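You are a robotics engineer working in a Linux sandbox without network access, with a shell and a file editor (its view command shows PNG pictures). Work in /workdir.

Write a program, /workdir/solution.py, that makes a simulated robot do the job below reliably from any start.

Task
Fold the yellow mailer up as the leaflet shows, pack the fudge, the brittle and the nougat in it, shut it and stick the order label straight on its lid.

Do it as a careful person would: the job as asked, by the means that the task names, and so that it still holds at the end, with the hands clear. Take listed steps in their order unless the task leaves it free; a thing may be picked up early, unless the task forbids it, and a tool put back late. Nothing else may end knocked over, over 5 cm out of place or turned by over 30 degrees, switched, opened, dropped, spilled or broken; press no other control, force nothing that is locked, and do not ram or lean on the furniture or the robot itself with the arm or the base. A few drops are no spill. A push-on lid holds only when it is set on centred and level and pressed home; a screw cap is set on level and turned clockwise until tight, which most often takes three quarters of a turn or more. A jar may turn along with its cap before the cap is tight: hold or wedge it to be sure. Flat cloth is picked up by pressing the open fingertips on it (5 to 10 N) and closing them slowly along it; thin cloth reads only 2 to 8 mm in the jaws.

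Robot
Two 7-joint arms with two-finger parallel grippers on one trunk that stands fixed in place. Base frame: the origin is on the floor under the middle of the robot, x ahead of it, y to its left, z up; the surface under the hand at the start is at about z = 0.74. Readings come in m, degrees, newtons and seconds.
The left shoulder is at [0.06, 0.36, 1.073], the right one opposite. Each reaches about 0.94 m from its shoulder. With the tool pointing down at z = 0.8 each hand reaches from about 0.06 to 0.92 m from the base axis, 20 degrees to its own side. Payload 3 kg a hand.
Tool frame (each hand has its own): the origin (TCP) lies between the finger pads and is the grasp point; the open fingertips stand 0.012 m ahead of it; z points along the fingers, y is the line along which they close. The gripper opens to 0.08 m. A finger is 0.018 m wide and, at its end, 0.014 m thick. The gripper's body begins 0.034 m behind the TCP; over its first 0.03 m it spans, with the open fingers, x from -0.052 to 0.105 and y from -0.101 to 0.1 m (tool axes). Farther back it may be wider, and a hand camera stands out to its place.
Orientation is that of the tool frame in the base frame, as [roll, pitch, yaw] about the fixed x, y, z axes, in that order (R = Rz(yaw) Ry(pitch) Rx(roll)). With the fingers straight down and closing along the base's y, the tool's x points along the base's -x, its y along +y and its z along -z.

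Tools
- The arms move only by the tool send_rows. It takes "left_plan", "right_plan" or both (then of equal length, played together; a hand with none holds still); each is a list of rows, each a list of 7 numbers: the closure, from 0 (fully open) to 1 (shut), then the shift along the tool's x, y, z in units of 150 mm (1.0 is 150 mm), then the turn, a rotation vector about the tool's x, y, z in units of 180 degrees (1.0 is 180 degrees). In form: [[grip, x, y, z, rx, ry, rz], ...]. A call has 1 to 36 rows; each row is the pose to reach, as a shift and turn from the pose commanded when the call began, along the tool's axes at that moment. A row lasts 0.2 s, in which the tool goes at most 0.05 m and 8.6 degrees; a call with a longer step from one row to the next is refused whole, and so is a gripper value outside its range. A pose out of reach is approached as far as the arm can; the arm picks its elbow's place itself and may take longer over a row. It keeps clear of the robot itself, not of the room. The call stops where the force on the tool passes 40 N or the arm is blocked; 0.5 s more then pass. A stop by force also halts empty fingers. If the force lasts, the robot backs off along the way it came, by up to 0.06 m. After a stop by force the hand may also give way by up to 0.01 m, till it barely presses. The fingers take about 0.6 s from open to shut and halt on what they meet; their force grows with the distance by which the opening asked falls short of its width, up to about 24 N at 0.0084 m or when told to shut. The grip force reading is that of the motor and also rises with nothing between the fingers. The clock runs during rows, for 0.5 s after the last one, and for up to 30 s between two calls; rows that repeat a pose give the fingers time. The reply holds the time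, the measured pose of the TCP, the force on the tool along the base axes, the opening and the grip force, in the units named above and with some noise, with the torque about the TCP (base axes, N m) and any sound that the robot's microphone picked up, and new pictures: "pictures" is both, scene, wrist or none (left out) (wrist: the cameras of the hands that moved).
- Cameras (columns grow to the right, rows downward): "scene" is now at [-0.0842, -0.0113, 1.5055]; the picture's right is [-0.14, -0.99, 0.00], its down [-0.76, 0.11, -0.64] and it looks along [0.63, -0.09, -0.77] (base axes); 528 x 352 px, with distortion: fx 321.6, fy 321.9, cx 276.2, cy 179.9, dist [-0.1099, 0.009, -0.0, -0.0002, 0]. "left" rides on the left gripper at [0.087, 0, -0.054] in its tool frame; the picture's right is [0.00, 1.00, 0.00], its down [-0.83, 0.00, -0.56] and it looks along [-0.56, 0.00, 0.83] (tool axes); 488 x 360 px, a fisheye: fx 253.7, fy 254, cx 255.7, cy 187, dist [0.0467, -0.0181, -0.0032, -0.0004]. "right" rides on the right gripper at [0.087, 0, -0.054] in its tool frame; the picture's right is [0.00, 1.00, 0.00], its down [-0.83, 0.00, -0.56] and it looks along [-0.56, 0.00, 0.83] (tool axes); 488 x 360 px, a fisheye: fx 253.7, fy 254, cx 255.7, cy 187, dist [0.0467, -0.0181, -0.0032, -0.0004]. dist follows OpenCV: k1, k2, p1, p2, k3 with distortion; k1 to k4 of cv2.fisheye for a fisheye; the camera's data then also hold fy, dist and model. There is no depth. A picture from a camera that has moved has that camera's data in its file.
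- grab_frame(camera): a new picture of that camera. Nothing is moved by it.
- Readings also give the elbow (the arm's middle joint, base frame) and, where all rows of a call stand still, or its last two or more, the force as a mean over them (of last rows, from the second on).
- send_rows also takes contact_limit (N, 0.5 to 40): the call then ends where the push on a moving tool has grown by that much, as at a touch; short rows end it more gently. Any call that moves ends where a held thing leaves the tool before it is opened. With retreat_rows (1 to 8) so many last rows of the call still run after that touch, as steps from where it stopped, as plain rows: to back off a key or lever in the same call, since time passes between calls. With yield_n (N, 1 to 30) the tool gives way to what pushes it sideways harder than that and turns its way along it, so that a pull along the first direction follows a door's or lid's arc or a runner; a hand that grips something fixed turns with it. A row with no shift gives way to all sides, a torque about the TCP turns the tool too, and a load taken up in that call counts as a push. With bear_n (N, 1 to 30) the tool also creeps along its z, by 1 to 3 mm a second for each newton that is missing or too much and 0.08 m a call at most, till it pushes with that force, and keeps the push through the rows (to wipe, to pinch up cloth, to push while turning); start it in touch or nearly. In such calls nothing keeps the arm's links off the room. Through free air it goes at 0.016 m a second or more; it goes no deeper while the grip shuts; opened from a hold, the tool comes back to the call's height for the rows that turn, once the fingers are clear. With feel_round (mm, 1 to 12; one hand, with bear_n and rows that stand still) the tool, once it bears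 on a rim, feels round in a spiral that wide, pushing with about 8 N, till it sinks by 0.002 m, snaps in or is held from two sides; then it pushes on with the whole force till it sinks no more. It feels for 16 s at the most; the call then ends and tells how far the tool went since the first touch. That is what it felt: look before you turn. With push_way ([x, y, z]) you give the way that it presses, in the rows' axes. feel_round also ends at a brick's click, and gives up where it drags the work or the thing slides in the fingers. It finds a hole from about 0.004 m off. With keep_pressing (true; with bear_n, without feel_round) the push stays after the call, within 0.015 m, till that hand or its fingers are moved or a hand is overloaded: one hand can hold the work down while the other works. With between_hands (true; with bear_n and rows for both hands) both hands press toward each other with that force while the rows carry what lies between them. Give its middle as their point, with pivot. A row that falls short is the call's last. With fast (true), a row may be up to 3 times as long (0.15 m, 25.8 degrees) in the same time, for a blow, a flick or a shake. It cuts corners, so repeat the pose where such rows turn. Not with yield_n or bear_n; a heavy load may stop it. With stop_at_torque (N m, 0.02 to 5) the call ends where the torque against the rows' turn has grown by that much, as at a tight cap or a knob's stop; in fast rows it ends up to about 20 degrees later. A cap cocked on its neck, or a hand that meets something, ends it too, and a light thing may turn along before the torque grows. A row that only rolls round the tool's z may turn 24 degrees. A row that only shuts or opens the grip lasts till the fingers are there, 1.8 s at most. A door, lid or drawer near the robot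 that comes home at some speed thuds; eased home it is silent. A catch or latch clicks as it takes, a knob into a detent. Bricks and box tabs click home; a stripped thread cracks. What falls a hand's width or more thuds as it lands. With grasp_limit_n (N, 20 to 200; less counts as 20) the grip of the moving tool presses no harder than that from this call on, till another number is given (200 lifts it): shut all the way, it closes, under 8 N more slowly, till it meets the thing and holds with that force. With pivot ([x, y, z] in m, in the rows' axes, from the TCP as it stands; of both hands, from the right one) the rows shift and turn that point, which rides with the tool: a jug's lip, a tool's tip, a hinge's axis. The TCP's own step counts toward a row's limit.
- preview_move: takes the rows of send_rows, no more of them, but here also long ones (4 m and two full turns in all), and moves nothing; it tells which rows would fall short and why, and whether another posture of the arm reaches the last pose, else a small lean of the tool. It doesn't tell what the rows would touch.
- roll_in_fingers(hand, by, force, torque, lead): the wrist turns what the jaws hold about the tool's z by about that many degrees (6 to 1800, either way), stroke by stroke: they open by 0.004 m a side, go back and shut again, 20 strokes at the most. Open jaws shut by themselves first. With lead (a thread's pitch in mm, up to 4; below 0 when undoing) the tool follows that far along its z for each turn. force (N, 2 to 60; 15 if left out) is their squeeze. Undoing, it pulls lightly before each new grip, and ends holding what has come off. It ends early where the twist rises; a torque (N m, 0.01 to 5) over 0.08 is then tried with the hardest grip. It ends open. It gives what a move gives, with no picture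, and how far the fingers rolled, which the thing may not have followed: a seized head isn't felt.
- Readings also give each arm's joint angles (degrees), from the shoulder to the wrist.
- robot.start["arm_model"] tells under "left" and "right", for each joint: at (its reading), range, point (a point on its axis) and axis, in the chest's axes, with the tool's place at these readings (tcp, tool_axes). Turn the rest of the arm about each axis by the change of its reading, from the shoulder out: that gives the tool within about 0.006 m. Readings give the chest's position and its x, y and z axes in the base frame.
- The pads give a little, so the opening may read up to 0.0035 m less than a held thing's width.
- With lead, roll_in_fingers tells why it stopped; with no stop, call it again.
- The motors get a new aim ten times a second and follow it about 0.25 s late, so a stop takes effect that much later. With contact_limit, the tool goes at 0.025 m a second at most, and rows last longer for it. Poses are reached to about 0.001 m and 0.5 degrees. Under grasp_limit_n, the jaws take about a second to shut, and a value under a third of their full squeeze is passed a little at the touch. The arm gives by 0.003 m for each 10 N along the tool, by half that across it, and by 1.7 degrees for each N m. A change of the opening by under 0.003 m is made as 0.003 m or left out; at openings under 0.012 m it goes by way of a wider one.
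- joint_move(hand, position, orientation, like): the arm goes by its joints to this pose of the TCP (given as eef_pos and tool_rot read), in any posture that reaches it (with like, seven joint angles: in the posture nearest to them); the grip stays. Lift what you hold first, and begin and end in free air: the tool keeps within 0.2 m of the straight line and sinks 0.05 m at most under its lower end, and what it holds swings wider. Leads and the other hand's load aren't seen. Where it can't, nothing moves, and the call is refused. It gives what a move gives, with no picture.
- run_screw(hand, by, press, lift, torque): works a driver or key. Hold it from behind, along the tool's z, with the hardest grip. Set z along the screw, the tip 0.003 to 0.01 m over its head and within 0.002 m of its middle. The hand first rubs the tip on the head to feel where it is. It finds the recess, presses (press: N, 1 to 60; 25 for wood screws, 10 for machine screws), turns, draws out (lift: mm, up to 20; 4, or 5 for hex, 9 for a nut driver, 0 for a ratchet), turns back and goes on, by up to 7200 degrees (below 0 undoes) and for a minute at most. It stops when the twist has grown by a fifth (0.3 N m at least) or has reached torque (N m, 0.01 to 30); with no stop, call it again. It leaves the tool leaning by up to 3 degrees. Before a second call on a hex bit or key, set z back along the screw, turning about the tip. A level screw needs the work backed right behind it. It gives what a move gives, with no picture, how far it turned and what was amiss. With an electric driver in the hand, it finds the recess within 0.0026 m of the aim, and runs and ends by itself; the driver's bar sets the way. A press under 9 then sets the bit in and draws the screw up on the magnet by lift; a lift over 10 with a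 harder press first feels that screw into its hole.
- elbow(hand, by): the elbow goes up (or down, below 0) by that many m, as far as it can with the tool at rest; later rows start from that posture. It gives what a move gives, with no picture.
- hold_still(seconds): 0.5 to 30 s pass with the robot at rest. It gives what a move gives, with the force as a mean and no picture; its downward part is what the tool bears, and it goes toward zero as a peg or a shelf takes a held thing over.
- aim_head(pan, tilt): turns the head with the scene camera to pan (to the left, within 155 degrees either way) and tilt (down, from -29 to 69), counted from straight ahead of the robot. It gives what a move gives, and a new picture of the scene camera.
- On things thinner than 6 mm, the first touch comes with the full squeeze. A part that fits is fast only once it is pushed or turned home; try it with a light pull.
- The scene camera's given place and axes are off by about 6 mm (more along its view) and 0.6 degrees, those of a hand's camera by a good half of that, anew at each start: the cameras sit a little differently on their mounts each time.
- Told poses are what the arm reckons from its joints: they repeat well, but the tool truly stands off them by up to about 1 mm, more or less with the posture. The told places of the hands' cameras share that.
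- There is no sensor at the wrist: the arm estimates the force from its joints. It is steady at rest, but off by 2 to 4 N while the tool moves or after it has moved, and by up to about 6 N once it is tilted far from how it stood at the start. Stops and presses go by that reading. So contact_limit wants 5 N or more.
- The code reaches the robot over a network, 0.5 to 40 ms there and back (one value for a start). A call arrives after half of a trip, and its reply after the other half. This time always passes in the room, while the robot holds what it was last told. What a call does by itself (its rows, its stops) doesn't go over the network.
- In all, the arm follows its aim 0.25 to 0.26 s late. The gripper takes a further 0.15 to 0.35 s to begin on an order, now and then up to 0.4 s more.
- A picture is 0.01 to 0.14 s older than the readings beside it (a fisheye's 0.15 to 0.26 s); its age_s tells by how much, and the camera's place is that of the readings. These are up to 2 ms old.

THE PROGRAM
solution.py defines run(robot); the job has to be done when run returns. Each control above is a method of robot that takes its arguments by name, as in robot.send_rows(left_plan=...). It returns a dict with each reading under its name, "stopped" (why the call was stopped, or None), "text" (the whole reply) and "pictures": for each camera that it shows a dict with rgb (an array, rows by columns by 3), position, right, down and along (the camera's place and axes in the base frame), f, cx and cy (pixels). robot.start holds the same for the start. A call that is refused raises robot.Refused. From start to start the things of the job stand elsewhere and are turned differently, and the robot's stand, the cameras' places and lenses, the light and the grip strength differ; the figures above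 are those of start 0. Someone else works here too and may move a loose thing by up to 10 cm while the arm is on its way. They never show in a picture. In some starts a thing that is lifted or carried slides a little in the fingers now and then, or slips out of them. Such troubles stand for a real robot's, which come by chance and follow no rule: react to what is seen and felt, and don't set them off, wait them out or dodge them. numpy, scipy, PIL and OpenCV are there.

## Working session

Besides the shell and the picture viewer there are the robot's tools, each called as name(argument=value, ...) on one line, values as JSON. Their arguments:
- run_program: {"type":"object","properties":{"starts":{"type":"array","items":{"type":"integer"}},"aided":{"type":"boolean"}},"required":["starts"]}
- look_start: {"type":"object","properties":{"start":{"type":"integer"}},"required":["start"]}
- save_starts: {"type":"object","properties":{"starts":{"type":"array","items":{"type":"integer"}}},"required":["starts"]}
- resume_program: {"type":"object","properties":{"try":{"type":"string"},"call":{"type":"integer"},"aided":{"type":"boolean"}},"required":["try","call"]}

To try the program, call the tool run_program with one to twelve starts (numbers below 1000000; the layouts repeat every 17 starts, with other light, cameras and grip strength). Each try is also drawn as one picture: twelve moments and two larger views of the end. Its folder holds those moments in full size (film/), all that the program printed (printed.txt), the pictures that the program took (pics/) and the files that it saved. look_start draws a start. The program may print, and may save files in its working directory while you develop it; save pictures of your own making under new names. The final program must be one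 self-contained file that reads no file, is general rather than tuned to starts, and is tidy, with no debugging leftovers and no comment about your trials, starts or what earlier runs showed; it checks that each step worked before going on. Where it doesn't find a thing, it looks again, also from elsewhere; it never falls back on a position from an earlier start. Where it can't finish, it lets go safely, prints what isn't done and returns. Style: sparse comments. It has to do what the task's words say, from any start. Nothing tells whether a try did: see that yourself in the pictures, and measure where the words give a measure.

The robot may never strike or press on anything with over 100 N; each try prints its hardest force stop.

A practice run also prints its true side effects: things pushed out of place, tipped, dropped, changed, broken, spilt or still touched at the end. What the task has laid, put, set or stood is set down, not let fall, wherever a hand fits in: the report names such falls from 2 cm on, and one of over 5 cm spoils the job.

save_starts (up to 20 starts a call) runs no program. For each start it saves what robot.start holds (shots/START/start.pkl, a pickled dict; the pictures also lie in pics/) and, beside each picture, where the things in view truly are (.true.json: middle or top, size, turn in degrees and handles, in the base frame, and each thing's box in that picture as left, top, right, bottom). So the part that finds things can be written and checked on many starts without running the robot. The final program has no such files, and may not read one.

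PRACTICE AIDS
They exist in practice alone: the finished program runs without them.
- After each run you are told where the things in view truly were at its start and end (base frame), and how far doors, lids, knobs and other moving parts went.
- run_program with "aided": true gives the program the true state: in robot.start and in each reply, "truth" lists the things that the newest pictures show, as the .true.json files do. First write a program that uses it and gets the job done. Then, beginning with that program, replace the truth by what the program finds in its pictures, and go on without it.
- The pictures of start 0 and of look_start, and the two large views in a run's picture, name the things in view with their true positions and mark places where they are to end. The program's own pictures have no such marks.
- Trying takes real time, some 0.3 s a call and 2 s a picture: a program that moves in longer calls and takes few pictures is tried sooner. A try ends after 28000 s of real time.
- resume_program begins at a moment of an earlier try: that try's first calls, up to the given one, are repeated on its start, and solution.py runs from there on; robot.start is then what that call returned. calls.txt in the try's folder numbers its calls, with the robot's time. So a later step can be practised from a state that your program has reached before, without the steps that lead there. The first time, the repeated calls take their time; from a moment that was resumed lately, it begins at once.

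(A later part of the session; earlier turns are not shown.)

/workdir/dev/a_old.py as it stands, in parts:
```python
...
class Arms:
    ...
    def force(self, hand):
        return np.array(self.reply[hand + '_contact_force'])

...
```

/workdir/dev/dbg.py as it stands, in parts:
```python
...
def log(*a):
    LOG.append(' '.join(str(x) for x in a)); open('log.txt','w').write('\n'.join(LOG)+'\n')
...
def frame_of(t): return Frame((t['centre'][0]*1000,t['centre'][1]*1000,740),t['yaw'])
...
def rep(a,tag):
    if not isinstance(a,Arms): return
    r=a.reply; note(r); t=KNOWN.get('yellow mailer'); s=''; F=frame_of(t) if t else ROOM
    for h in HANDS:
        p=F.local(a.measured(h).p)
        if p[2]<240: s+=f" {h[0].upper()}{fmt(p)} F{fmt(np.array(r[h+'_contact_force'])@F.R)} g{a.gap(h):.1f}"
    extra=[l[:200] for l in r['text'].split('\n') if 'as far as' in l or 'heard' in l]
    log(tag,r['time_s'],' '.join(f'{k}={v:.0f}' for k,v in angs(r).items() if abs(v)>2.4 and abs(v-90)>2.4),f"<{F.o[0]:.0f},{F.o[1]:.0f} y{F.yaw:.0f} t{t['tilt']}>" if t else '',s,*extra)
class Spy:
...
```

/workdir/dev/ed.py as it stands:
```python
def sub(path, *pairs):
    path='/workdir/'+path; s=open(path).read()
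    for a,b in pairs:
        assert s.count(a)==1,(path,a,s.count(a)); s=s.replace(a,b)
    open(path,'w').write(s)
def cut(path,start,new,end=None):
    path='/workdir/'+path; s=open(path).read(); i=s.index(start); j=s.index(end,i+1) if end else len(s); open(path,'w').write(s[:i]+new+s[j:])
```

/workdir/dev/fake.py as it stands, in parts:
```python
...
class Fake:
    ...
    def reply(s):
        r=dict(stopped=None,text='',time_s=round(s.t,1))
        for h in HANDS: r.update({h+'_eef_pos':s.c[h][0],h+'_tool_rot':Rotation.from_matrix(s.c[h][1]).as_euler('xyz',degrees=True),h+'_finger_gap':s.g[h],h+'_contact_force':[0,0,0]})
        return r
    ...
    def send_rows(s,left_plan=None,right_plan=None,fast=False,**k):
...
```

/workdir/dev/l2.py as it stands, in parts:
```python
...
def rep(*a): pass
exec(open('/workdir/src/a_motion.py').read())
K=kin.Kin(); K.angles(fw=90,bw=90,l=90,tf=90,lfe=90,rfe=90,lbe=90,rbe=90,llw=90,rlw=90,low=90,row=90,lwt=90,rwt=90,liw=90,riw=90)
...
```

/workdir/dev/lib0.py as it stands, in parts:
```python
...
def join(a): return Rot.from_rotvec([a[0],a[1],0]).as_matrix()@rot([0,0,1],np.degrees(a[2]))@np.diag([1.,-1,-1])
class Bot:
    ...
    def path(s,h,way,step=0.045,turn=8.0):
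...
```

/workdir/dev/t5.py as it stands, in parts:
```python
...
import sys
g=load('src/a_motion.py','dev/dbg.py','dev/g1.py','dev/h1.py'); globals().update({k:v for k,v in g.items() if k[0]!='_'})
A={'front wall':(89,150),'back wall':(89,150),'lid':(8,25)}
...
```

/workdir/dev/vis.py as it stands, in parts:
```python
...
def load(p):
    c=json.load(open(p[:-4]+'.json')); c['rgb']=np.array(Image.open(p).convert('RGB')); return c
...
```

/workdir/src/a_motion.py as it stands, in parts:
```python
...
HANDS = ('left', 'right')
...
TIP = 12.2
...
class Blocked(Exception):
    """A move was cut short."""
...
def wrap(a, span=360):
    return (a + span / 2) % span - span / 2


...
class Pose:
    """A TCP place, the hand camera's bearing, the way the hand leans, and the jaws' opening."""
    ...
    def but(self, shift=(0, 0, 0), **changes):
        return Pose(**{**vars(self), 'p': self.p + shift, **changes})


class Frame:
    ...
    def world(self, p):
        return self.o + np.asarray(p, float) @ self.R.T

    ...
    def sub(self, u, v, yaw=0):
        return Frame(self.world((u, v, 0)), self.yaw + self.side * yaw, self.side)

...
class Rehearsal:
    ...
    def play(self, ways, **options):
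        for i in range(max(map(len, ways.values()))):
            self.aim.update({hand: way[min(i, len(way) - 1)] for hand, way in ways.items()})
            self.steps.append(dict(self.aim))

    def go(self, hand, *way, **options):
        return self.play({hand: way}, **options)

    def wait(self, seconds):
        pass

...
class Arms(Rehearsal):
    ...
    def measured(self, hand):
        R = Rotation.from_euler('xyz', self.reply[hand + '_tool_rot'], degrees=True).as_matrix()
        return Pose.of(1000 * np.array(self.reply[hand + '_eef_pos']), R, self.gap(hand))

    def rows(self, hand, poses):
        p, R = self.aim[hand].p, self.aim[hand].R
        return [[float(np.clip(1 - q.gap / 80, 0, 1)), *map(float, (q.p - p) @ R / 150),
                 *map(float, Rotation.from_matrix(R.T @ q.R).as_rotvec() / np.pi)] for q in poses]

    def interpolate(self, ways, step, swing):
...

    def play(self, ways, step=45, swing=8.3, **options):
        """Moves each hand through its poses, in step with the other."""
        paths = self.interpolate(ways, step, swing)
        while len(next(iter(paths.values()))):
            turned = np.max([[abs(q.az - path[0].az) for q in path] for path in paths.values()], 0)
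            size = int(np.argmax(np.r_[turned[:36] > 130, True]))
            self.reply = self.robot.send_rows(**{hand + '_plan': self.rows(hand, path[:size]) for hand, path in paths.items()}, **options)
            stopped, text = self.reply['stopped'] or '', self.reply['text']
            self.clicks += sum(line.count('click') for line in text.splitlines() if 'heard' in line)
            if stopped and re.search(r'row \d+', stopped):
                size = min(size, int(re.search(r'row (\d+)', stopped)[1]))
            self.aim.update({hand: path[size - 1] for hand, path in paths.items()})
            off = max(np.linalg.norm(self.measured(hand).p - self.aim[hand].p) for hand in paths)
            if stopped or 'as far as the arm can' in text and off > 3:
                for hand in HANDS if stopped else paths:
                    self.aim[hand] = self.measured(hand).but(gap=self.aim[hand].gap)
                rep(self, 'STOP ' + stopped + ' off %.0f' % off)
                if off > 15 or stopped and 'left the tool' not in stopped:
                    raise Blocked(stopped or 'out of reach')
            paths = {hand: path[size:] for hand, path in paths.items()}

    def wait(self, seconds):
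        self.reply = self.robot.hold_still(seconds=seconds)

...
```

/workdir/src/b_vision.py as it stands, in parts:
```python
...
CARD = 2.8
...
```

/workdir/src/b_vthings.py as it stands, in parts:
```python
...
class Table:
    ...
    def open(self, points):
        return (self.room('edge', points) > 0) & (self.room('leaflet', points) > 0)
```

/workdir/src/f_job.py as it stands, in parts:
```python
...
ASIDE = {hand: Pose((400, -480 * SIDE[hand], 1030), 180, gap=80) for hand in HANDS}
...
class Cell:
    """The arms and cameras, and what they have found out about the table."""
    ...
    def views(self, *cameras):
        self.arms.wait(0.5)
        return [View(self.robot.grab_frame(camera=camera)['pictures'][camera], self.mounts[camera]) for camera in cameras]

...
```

```bash
cd /workdir; F='s/ (lfe|lbe)=-[0-9]+//g; s/ (low|lwt|liw|rlw|llw|tf|l)=-?[0-2]\.[0-9]//g; s/ (fw|rfe|rbe|row)=(8[89]|9[01])//g; s/ +/ /g'; sed -n '/^astride/,/^home/p' runs/046_start9/log.txt | head -12| sed -E "$F" | cut -c1-170; echo; P=1 ./lg 9 | sed -n '/^astride/,/^home/p' | sed -E "$F"| cut -c1-170; sed -n '/^def latch/,/^def [a-z_]*(/p' dev/g1.py | cut -c1-200 | head -12; python - <<'E'
import pickle,numpy as np
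from PIL import Image
d=pickle.load(open('/workdir/runs/057_start1/look019.pkl','rb'))
W=Image.new('RGB',(1500,720))
for i,(p,m) in enumerate(d['views'][1:]):
    im=Image.fromarray(p['rgb']).crop((120,20,370,260)).resize((750,720),Image.LANCZOS); W.paste(im,(750*i,0))
W.save('/workdir/v/a.png')
E
```

```text
astride! 200.3 rwt=74 riw=35 rbe=92 [623,0,741 y-89.0 t0] bw~81 L[-76.7,-59.3,43.0] F[-0.3,2.3,7.2] g2.9/28 R[80.9,-25.9,65.3] F[0.2,-2.0,1.8] g43.9/0 
down! 202.8 riw=76 rwt=70 bw=81 [623,0,742 y-90.0 t0] L[-75.5,-60.6,43.1] F[0.5,2.9,7.3] g2.9/28 R[81.1,-25.0,34.7] F[1.3,0.3,2.3] g41.8/2 
near! 205.0 riw=113 rwt=67 [623,1,742 y-89.0 t0] bw~83 L[-76.9,-59.4,43.0] F[-0.0,3.3,1.5] g2.9/28 R[94.5,-25.8,35.4] F[0.0,0.7,2.3] g10.3/21 stopped in row 7 (right hand
palm 208.2 riw=107 rwt=69 bw=83 [623,1,742 y-89.0 t0] L[-76.6,-59.1,43.0] F[2.2,5.4,-0.3] g2.9/28 R[93.1,-25.9,29.7] F[1.6,-7.3,16.7] g13.7/3 
shut! 209.7 riw=110 rwt=70 bw=83 [623,1,741 y-89.0 t0] L[-76.7,-59.2,43.0] F[1.6,4.8,-0.4] g2.9/28 R[94.7,-25.6,29.9] F[2.1,-5.3,17.2] g9.5/28 
waited 214.2 riw=110 rwt=70 bw=83 [623,1,741 y-89.0 t0] L[-76.7,-59.2,43.0] F[1.5,5.2,-0.4] g2.9/28 R[94.7,-25.5,29.9] F[2.2,-5.3,16.9] g9.5/28 
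opened 215.8 riw=104 rwt=70 bw=83 [623,1,742 y-89.0 t0] L[-76.3,-59.2,43.0] F[3.6,3.8,-0.5] g2.9/28 R[95.7,-25.9,30.1] F[-1.4,-0.8,3.9] g19.7/1 
home! 218.0 riw=103 rwt=72 bw=83 [623,1,741 y-89.0 t0] L[-76.4,-59.2,43.0] F[3.5,4.7,-0.5] g2.9/28 R[95.4,-25.7,29.8] F[2.3,-8.0,22.5] g19.5/0 

astride 369.3 rwt=67 riw=47 row=87 <527,-47 y-52 t0> L[-76,-59,43] F[-0.9,2.5,6.7] g2.9 R[81,-24,64] F[2.3,-0.4,2.7] g43.9
poked 376.9 rwt=70 riw=43 llw=3 row=87 l=9 <526,-47 y-51 t0> L[-126,57,141] F[0.6,2.7,-0.1] g0.0 R[82,-25,64] F[1.6,0.1,2.4] g43.9
down 379.1 riw=68 rwt=79 <525,-47 y-50 t0> L[-124,60,141] F[0.7,2.7,-0.4] g0.0 R[81,-26,34] F[0.9,0.3,3.5] g41.8
near 381.0 riw=104 rwt=70 <525,-48 y-50 t0> L[-125,61,141] F[0.9,2.9,0.0] g0.0 R[92,-25,34] F[0.8,-1.5,4.0] g15.5
palm 382.8 riw=104 rwt=71 <525,-48 y-50 t0> L[-125,61,141] F[0.7,2.9,-0.5] g0.0 R[93,-25,32] F[-2.2,-4.7,20] g14.5
shut 384.3 riw=107 rwt=70 <525,-48 y-50 t0> L[-125,60,141] F[0.6,2.9,-0.1] g0.0 R[94,-25,32] F[-2.0,-5.2,20] g12.8
pressed 385.2 riw=108 llw=2 rwt=70 <525,-48 y-50 t1> L[-125,60,141] F[0.6,2.8,-0.5] g0.0 R[94,-25,32] F[-1.7,-7.9,26] g12.0
opened 386.7 riw=109 llw=3 rwt=70 <525,-48 y-50 t1> L[-125,60,141] F[0.9,3.1,-0.2] g0.0 R[94,-24,32] F[-2.1,-3.1,20] g19.9
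home 387.6 riw=108 rwt=70 <525,-48 y-50 t1> L[-125,60,141] F[0.7,3.2,-0.4] g0.0 R[94,-24,32] F[-1.8,-4.9,29] g19.9
def latch(a, B, side):
    S, hand = B.half(side), HAND[side]
    at = lambda u, h, gap, roll=0, fore=-8: S.pose((u, -22, h), -90, (roll, fore), gap)
    a.go(hand, at(82, 22, 42, -7), step=6); rep(a, 'down!')
    a.go(hand, *[at(100.5 - max(g, 12) / 2, 22, g, -7) for g in (35, 28, 21, 14, 14, 14, 14)]); rep(a, 'near!')
    a.go(hand, at(94, 20, 14, -3), step=2)
    a.go(hand, at(94, 12, 14, -3), step=2); rep(a, 'palm')
    a.go(hand, *[at(95, 12, 0, -3)] * 5); rep(a, 'shut!')
    a.go(hand, at(95, 9, 0, -3), step=2); rep(a, 'pressed')
    a.go(hand, *[at(95, 12, 20)] * 5); rep(a, 'opened')
    a.go(hand, at(95, 8, 20), step=2); rep(a, 'home!')
    a.go(hand, at(95, 22, 20), at(93, 90, 30)); rep(a, 'done!')
```

View /workdir/v/a.png

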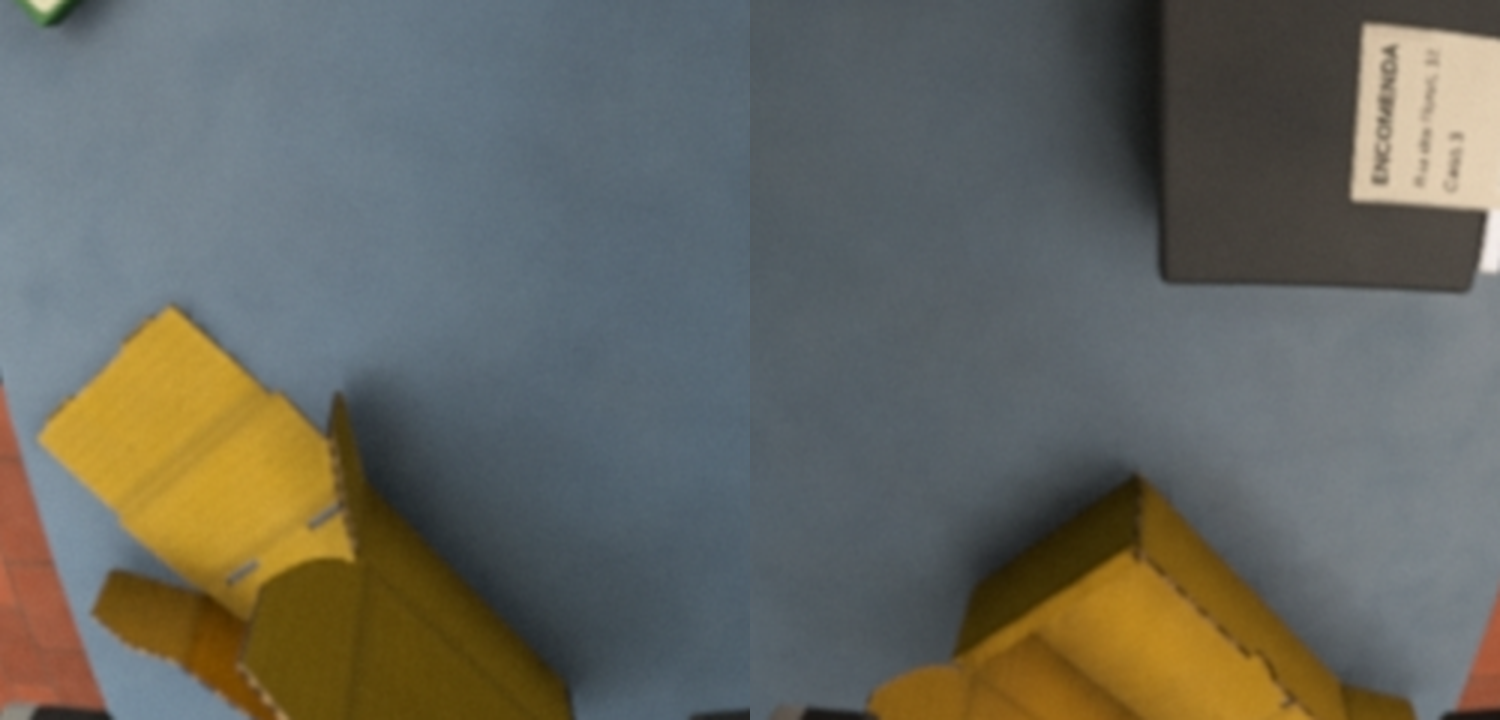

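```bash
cd /workdir; grep -h '^near' runs/046_start9/log.txt | head -1 | cut -c170-400; F='s/ (lfe|lbe)=-[0-9]+//g; s/ (low|lwt|liw|rlw|llw|tf|l)=-?[0-2]\.[0-9]//g; s/ (fw|rfe|rbe|row)=(8[89]|9[01])//g; s/ +/ /g; s/L\[[^]]*\] F\[[^]]*\] g[^ ]*//'; sed -n '/^poked/,/^home/p' runs/047_start9/log.txt | head -9| sed -E "$F" | cut -c1-170; P=1 ./lg 14 | sed -n '/== crack_back/,/look/p' | head -9 | cut -c1-150; ./lg 9 'look|held' | cut -c1-120 | sed -n '1,14p'
```

```text
.8,35.4] F[0.0,0.7,2.3] g10.3/21 stopped in row 7 (right hand): the held thing left the tool; 
poked! 206.1 riw=46 rwt=68 llw=3.1 row=87 l=10 [620,1,741 y-89.0 t0] bw~92  R[81.2,-25.1,64.4] F[-0.3,-0.5,0.9] g43.9/1 
down! 207.8 riw=66 rwt=80 bw=91 [620,1,741 y-88.0 t0]  R[80.4,-26.3,34.4] F[-0.2,0.4,2.6] g44.1/1 
near! 209.0 riw=110 llw=3.4 rwt=69 l=10 [620,4,741 y-89.0 t0] bw~92  R[94.5,-25.6,34.4] F[-0.9,0.3,3.3] g12.0/9 stopped in row 5 (right hand): the held thing left the too
palm 211.8 riw=109 rwt=70 l=9 [619,3,741 y-88.0 t0] bw~91  R[95.3,-25.7,31.9] F[3.9,-2.7,17.5] g14.9/0 
shut! 213.3 riw=106 llw=4.3 rwt=75 bw=91 [621,2,741 y-89.0 t0]  R[95.0,-25.9,31.7] F[3.8,-1.2,15.8] g9.5/28 
pressed 214.2 riw=105 llw=4.4 rwt=75 bw=91 [621,2,742 y-89.0 t0]  R[95.0,-25.9,31.7] F[4.7,-3.7,23.6] g9.5/28 
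opened 215.7 riw=96 llw=3.5 rwt=83 bw=91 [621,2,741 y-89.0 t0]  R[94.4,-25.7,30.7] F[-0.2,-0.7,13.1] g20.4/0 heard: click, click 
home! 216.6 riw=92 llw=3.5 rwt=89 bw=91 [621,2,742 y-89.0 t0]  R[94.0,-25.8,30.1] F[-0.1,-2.6,19.1] g20.4/0 
== crack_back('left',) 177.8 rfe=-27 lfe=-27 <591,-25 y-7 t0>  L[-0.2,304,92] F[-1.2,1.5,-0.7] g0.0 R[0.3,-27,96] F[0.5,-0.5,0.0] g69.9
hold 183.3 lfe=-27 rfe=-27 <591,-25 y-7 t0>  L[0.2,297,12] F[-1.9,2.1,-1.4] g0.0 R[-0.5,-26,16] F[-4.8,-4.3,15] g70.3
pre 184.1 lfe=-27 rfe=-27 <591,-25 y-7 t0>  L[0.2,297,12] F[-2.1,4.9,-0.7] g0.0 R[-0.5,-26,16] F[-4.8,-4.5,15] g70.3
top 190.2 lfe=-27 rfe=-27 l=3 <591,-25 y-7 t0>  L[-0.5,251,143] F[-2.4,0.3,-0.9] g0.0 R[0.5,-26,16] F[-3.5,-3.4,14] g70.3
hold 194.6 lfe=-27 rfe=-27 l=4 <592,-24 y-7 t0>  L[-1.4,302,72] F[-0.4,0.3,-1.2] g0.0 R[0.0,-26,16] F[-2.6,-6.0,15] g69.9
in 198.2 l=4 lfe=-27 rfe=-27 <592,-24 y-7 t0>  L[-0.8,295,16] F[-3.1,10,-0.6] g40.7 R[0.2,-25,16] F[-1.9,-5.4,14] g69.9
STOP stopped in row 8 (right hand): the force on the tool passed its limit at 40 N off 18 200.2 bw=5 l=10 rfe=-27 lfe=-27 <592,-30 y-7 t0>  L[-1.9,286
BLOCKED stopped in row 8 (right hand): the force on the tool passed its limit at 40 N
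look#11 call 141 t=211.6 share=0.99 [-0.1,-0.4,-0.3] bw=-1/-0 l=6/4 rbe=1/0 lbe=0/0
/workdir/runs/057_start9
look#2 call 26 t=24.0 share=0.99 [0.7,-1.1,0.3]
held 59.8 fw=154 lfe=-55 rfe=-55 <631,-2 y-172 t0>  L[-1.4,0.4,11] R[-1.0,3.4,10]
look#3 call 48 t=68.8 share=0.99 [0.9,-0.1,-0.1] fw=89/91 rfe=-29/-29 lfe=-26/-29
look#4 call 56 t=93.7 share=0.99 [0.9,-0.2,-0.1]
look#5 call 66 t=104.7 share=0.99 [0.8,-0.2,-0.2]
look#6 call 74 t=112.1 share=0.94 [0.6,1.0,-0.2]
look#7 call 95 t=148.8 share=0.99 [-0.0,0.3,-0.2] bw=33/32 l=7/7 rbe=0/0 lbe=1/0
look#8 call 103 t=171.8 share=0.98 [-0.9,0.3,-0.3]
held 208.7 bw=152 rbe=-46 rfe=-29 lbe=-46 <601,87 y-172 t0>  L[-1.0,-2.0,15] R[4.6,1.7,17]
look#9 call 124 t=218.8 share=0.96 [-0.1,-0.3,-0.1] bw=92/92 l=5/6 rbe=-23/-23 lbe=-22/-23
look#12 call 162 t=272.0 share=0.95 [0.0,-1.1,-0.5]
look#13 call 166 t=273.9 share=0.98 [0.2,-0.5,-0.8]
look#14 call 177 t=292.7 share=0.98 [-0.9,-0.2,-0.3]
```

```bash
cd /workdir; python - <<'E'
exec(open('dev/ed.py').read())
cut('src/a_motion.py','    def play(self, ways, step=45','''    def play(self, ways, step=45, swing=8.3, patience=0, **options):
        """Moves each hand through its poses, in step with the other, and goes on after so many stops by force."""
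        while len(next(iter(ways.values()))):
            paths = self.interpolate(ways, step, swing)
            turned = np.max([[abs(q.az - path[0].az) for q in path] for path in paths.values()], 0)
            size = int(np.argmax(np.r_[turned[:36] > 130, True]))
            self.reply = self.robot.send_rows(**{hand + '_plan': self.rows(hand, path[:size]) for hand, path in paths.items()}, **options)
            stopped, text = self.reply['stopped'] or '', self.reply['text']
            self.clicks += sum(line.count('click') for line in text.splitlines() if 'heard' in line)
            if re.search(r'row \\d+', stopped):
                size = min(size, int(re.search(r'row (\\d+)', stopped)[1]))
            self.aim.update({hand: path[size - 1] for hand, path in paths.items()})
            off = max(np.linalg.norm(self.measured(hand).p - self.aim[hand].p) for hand in paths)
            if stopped or 'as far as the arm can' in text and off > 3:
                for hand in HANDS if stopped else paths:
                    self.aim[hand] = self.measured(hand).but(gap=self.aim[hand].gap)
                rep(self, 'STOP ' + stopped + ' off %.0f' % off)
                if stopped and 'left the tool' not in stopped:
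                    patience, size = patience - 1, size - 1
                if patience < 0 or off > (25 if stopped else 15):
                    raise Blocked(stopped or 'out of reach')
            ways = {hand: path[size:] for hand, path in paths.items()}

''','    def wait(self, seconds):\n        self.reply')
sub('dev/dbg.py',("    extra=[l[:200]","    if tag[:2] in('==','ST'): s+=''.join(' '+h[0]+str([round(q) for q in r[h+'_joint angles']]).replace(' ','') for h in HANDS if h+'_joint angles' in r)\n    extra=[l[:200]"))
E
cat > dev/x9.py <<'E'
def run(robot):
    c=Cell(Spy(robot)); a=c.arms; B=frame_of(KNOWN['yellow mailer']); log(list(a.reply))
    try:
        a.go('left',ASIDE['left'],step=90,swing=20,fast=True)
        for depth,v,d,ang,step in ((4,20,(-50,0),0,8),(4,20,(0,0),30,8),(6,20,(50,40),-30,16),(3,20,(0,-60),20,16)):
            B=frame_of(KNOWN['yellow mailer']); az=B.yaw+wrap(-150-B.yaw,180); P=Pose(B.world((0,v,CARD+TIP)),az,gap=80)
            a.go('right',P.but((0,0,60)),P.but((0,0,5))); a.go('right',P.but((0,0,-depth)),step=1.5,patience=2); rep(a,'== pressed')
            a.go('right',P.but((*d,-depth),az=az+ang),step=step,swing=step/4,patience=2); rep(a,'moved %s %s'%(d,ang))
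            a.go('right',a.aim['right'].but((0,0,60))); c.views('scene')
    except Exception: log(traceback.format_exc())
E
./mk dev/x9.py
```

```text
(no output)
```

run_program(starts=[9], aided=true)

```text
start 9: the program ran to its end; ended at 32 s after 25 calls; force stops 0; side effects: none; picture: runs/058_start9/film.png
truly, at the start (base frame, m): yellow mailer middle [0.629, -0.001, 0.741], turned -172.0 degrees; fudge middle [0.499, 0.239, 0.748], turned 129.0 degrees; yellow mailer inside top [0.629, -0.005, 0.743], turned -172.0 degrees; brittle middle [0.656, 0.316, 0.748], turned -70.0 degrees; nougat middle [0.496, 0.387, 0.748], turned 102.0 degrees; order label middle [0.46, -0.359, 0.815], turned -112.0 degrees; yellow mailer right back ear middle [0.522, -0.105, 0.741], turned to 0.0 degrees (shut 90.0, open 0.0); yellow mailer right lid wing middle [0.547, -0.192, 0.741], turned to 0.0 degrees (shut 90.0, open 0.0); yellow mailer right outer wall middle [0.502, -0.02, 0.741], turned to -0.0 degrees (shut 90.0, open 0.0); yellow mailer back wall middle [0.642, -0.089, 0.741], turned to -0.0 degrees (shut 90.0, open 0.0); yellow mailer right wall top middle [0.469, -0.025, 0.741], turned to 0.0 degrees (shut 90.0, open 0.0); yellow mailer right inner wall middle [0.437, -0.029, 0.741], turned to 0.0 degrees (shut 90.0, open 0.0); yellow mailer lid middle [0.654, -0.175, 0.741], turned to -0.0 degrees (shut 90.0, open 0.0); yellow mailer right front ear middle [0.496, 0.068, 0.741], turned to -0.0 degrees (shut 90.0, open 0.0); yellow mailer tuck flap middle [0.666, -0.257, 0.741], turned to -0.0 degrees (shut 90.0, open 0.0); yellow mailer front wall middle [0.616, 0.086, 0.741], turned to 0.0 degrees (shut 90.0, open 0.0)
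truly, at the end (base frame, m): yellow mailer middle [0.635, -0.012, 0.742], turned -172.0 degrees; fudge middle [0.499, 0.239, 0.748], turned 129.0 degrees; yellow mailer inside top [0.636, -0.016, 0.743], turned -172.0 degrees; brittle middle [0.656, 0.316, 0.748], turned -70.0 degrees; nougat middle [0.496, 0.387, 0.748], turned 102.0 degrees; order label middle [0.46, -0.359, 0.815], turned -112.0 degrees; yellow mailer back wall middle [0.647, -0.1, 0.741], turned to -0.0 degrees (shut 90.0, open 0.0); yellow mailer right back ear middle [0.527, -0.115, 0.742], turned to 0.0 degrees (shut 90.0, open 0.0); yellow mailer right outer wall middle [0.509, -0.029, 0.742], turned to 0.0 degrees (shut 90.0, open 0.0); yellow mailer lid middle [0.659, -0.186, 0.742], turned to 0.0 degrees (shut 90.0, open 0.0); yellow mailer front wall middle [0.624, 0.075, 0.742], turned to 0.1 degrees (shut 90.0, open 0.0); yellow mailer left back ear middle [0.767, -0.082, 0.742], turned to 0.1 degrees (shut 90.0, open 0.0); yellow mailer left outer wall middle [0.762, 0.005, 0.742], turned to 0.0 degrees (shut 90.0, open 0.0); yellow mailer right wall top middle [0.476, -0.034, 0.742], turned to 0.0 degrees (shut 90.0, open 0.0); yellow mailer right lid wing middle [0.552, -0.202, 0.742], turned to 0.0 degrees (shut 90.0, open 0.0); yellow mailer left wall top middle [0.795, 0.01, 0.742], turned to 0.0 degrees (shut 90.0, open 0.0)
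truly, parts that move: yellow mailer right back ear turns from 90 (shut) to 0 (open) degrees: 0 at the start, 0 to 0 on the way, 0 at the end; yellow mailer right lid wing turns from 90 (shut) to 0 (open) degrees: 0 at the start, 0 to 0 on the way, 0 at the end; yellow mailer right outer wall turns from 90 (shut) to 0 (open) degrees: -0 at the start, -0 to -0 on the way, 0 at the end; yellow mailer back wall turns from 90 (shut) to 0 (open) degrees: -0 at the start, -0 to -0 on the way, -0 at the end; yellow mailer right wall top turns from 90 (shut) to 0 (open) degrees: 0 at the start, 0 to 0 on the way, 0 at the end; yellow mailer right inner wall turns from 90 (shut) to 0 (open) degrees: 0 at the start, 0 to 0 on the way, -0 at the end; yellow mailer lid turns from 90 (shut) to 0 (open) degrees: -0 at the start, -0 to -0 on the way, 0 at the end; yellow mailer right front ear turns from 90 (shut) to 0 (open) degrees: -0 at the start, -0 to -0 on the way, 0 at the end
```

```bash
cd /workdir; P=1 W=400 ./lg 9
```

```text
/workdir/runs/058_start9
['stopped', 'text', 'time_s', 'left_eef_pos', 'left_tool_rot', 'left_contact_force', 'left_ft_torque', 'left_finger_gap', 'left_grip_force', 'left_joint angles', 'left_elbow', 'right_eef_pos', 'right_tool_rot', 'right_contact_force', 'right_ft_torque', 'right_finger_gap', 'right_grip_force', 'right_joint angles', 'right_elbow', 'chest position', 'chest axes', 'head pan, tilt', 'truth', 'pictures',
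== pressed 5.1  <629,-1 y-172 t0>  R[-0.7,20,15] F[-0.6,1.7,7.7] g80.0 l[-8,-31,-12,155,-8,56,-14] r[24,47,7,97,-8,36,6]
moved (-50, 0) 0 7.0  <600,-1 y-171 t0>  R[19,17,15] F[-1.4,1.2,6.3] g79.8
== pressed 11.8  <600,-1 y-171 t0>  R[-0.3,20,15] F[3.3,-0.8,8.8] g79.8 l[-8,-31,-12,155,-7,56,-14] r[25,44,7,104,-9,32,8]
moved (0, 0) 30 15.3  <598,-3 y-169 t0>  R[-2.6,18,15] F[0.2,0.9,7.5] g79.8
== pressed 21.0  <598,-3 y-169 t0>  R[-0.8,20,15] F[2.9,3.2,11] g80.0 l[-8,-31,-12,155,-7,56,-14] r[24,44,7,104,-10,32,8]
moved (50, 40) -30 23.2  <636,24 y-177 t0>  R[-15,6.6,15] F[3.1,1.9,11] g79.8
== pressed 28.6  <636,24 y-177 t0>  R[-0.3,20,15] F[2.7,1.6,7.6] g80.0 l[-8,-31,-12,155,-7,56,-14] r[26,50,7,92,-8,38,7]
moved (0, -60) 20 30.2  <636,-12 y-172 t0>  R[4.7,43,15] F[-1.4,-1.5,4.7] g79.6
```

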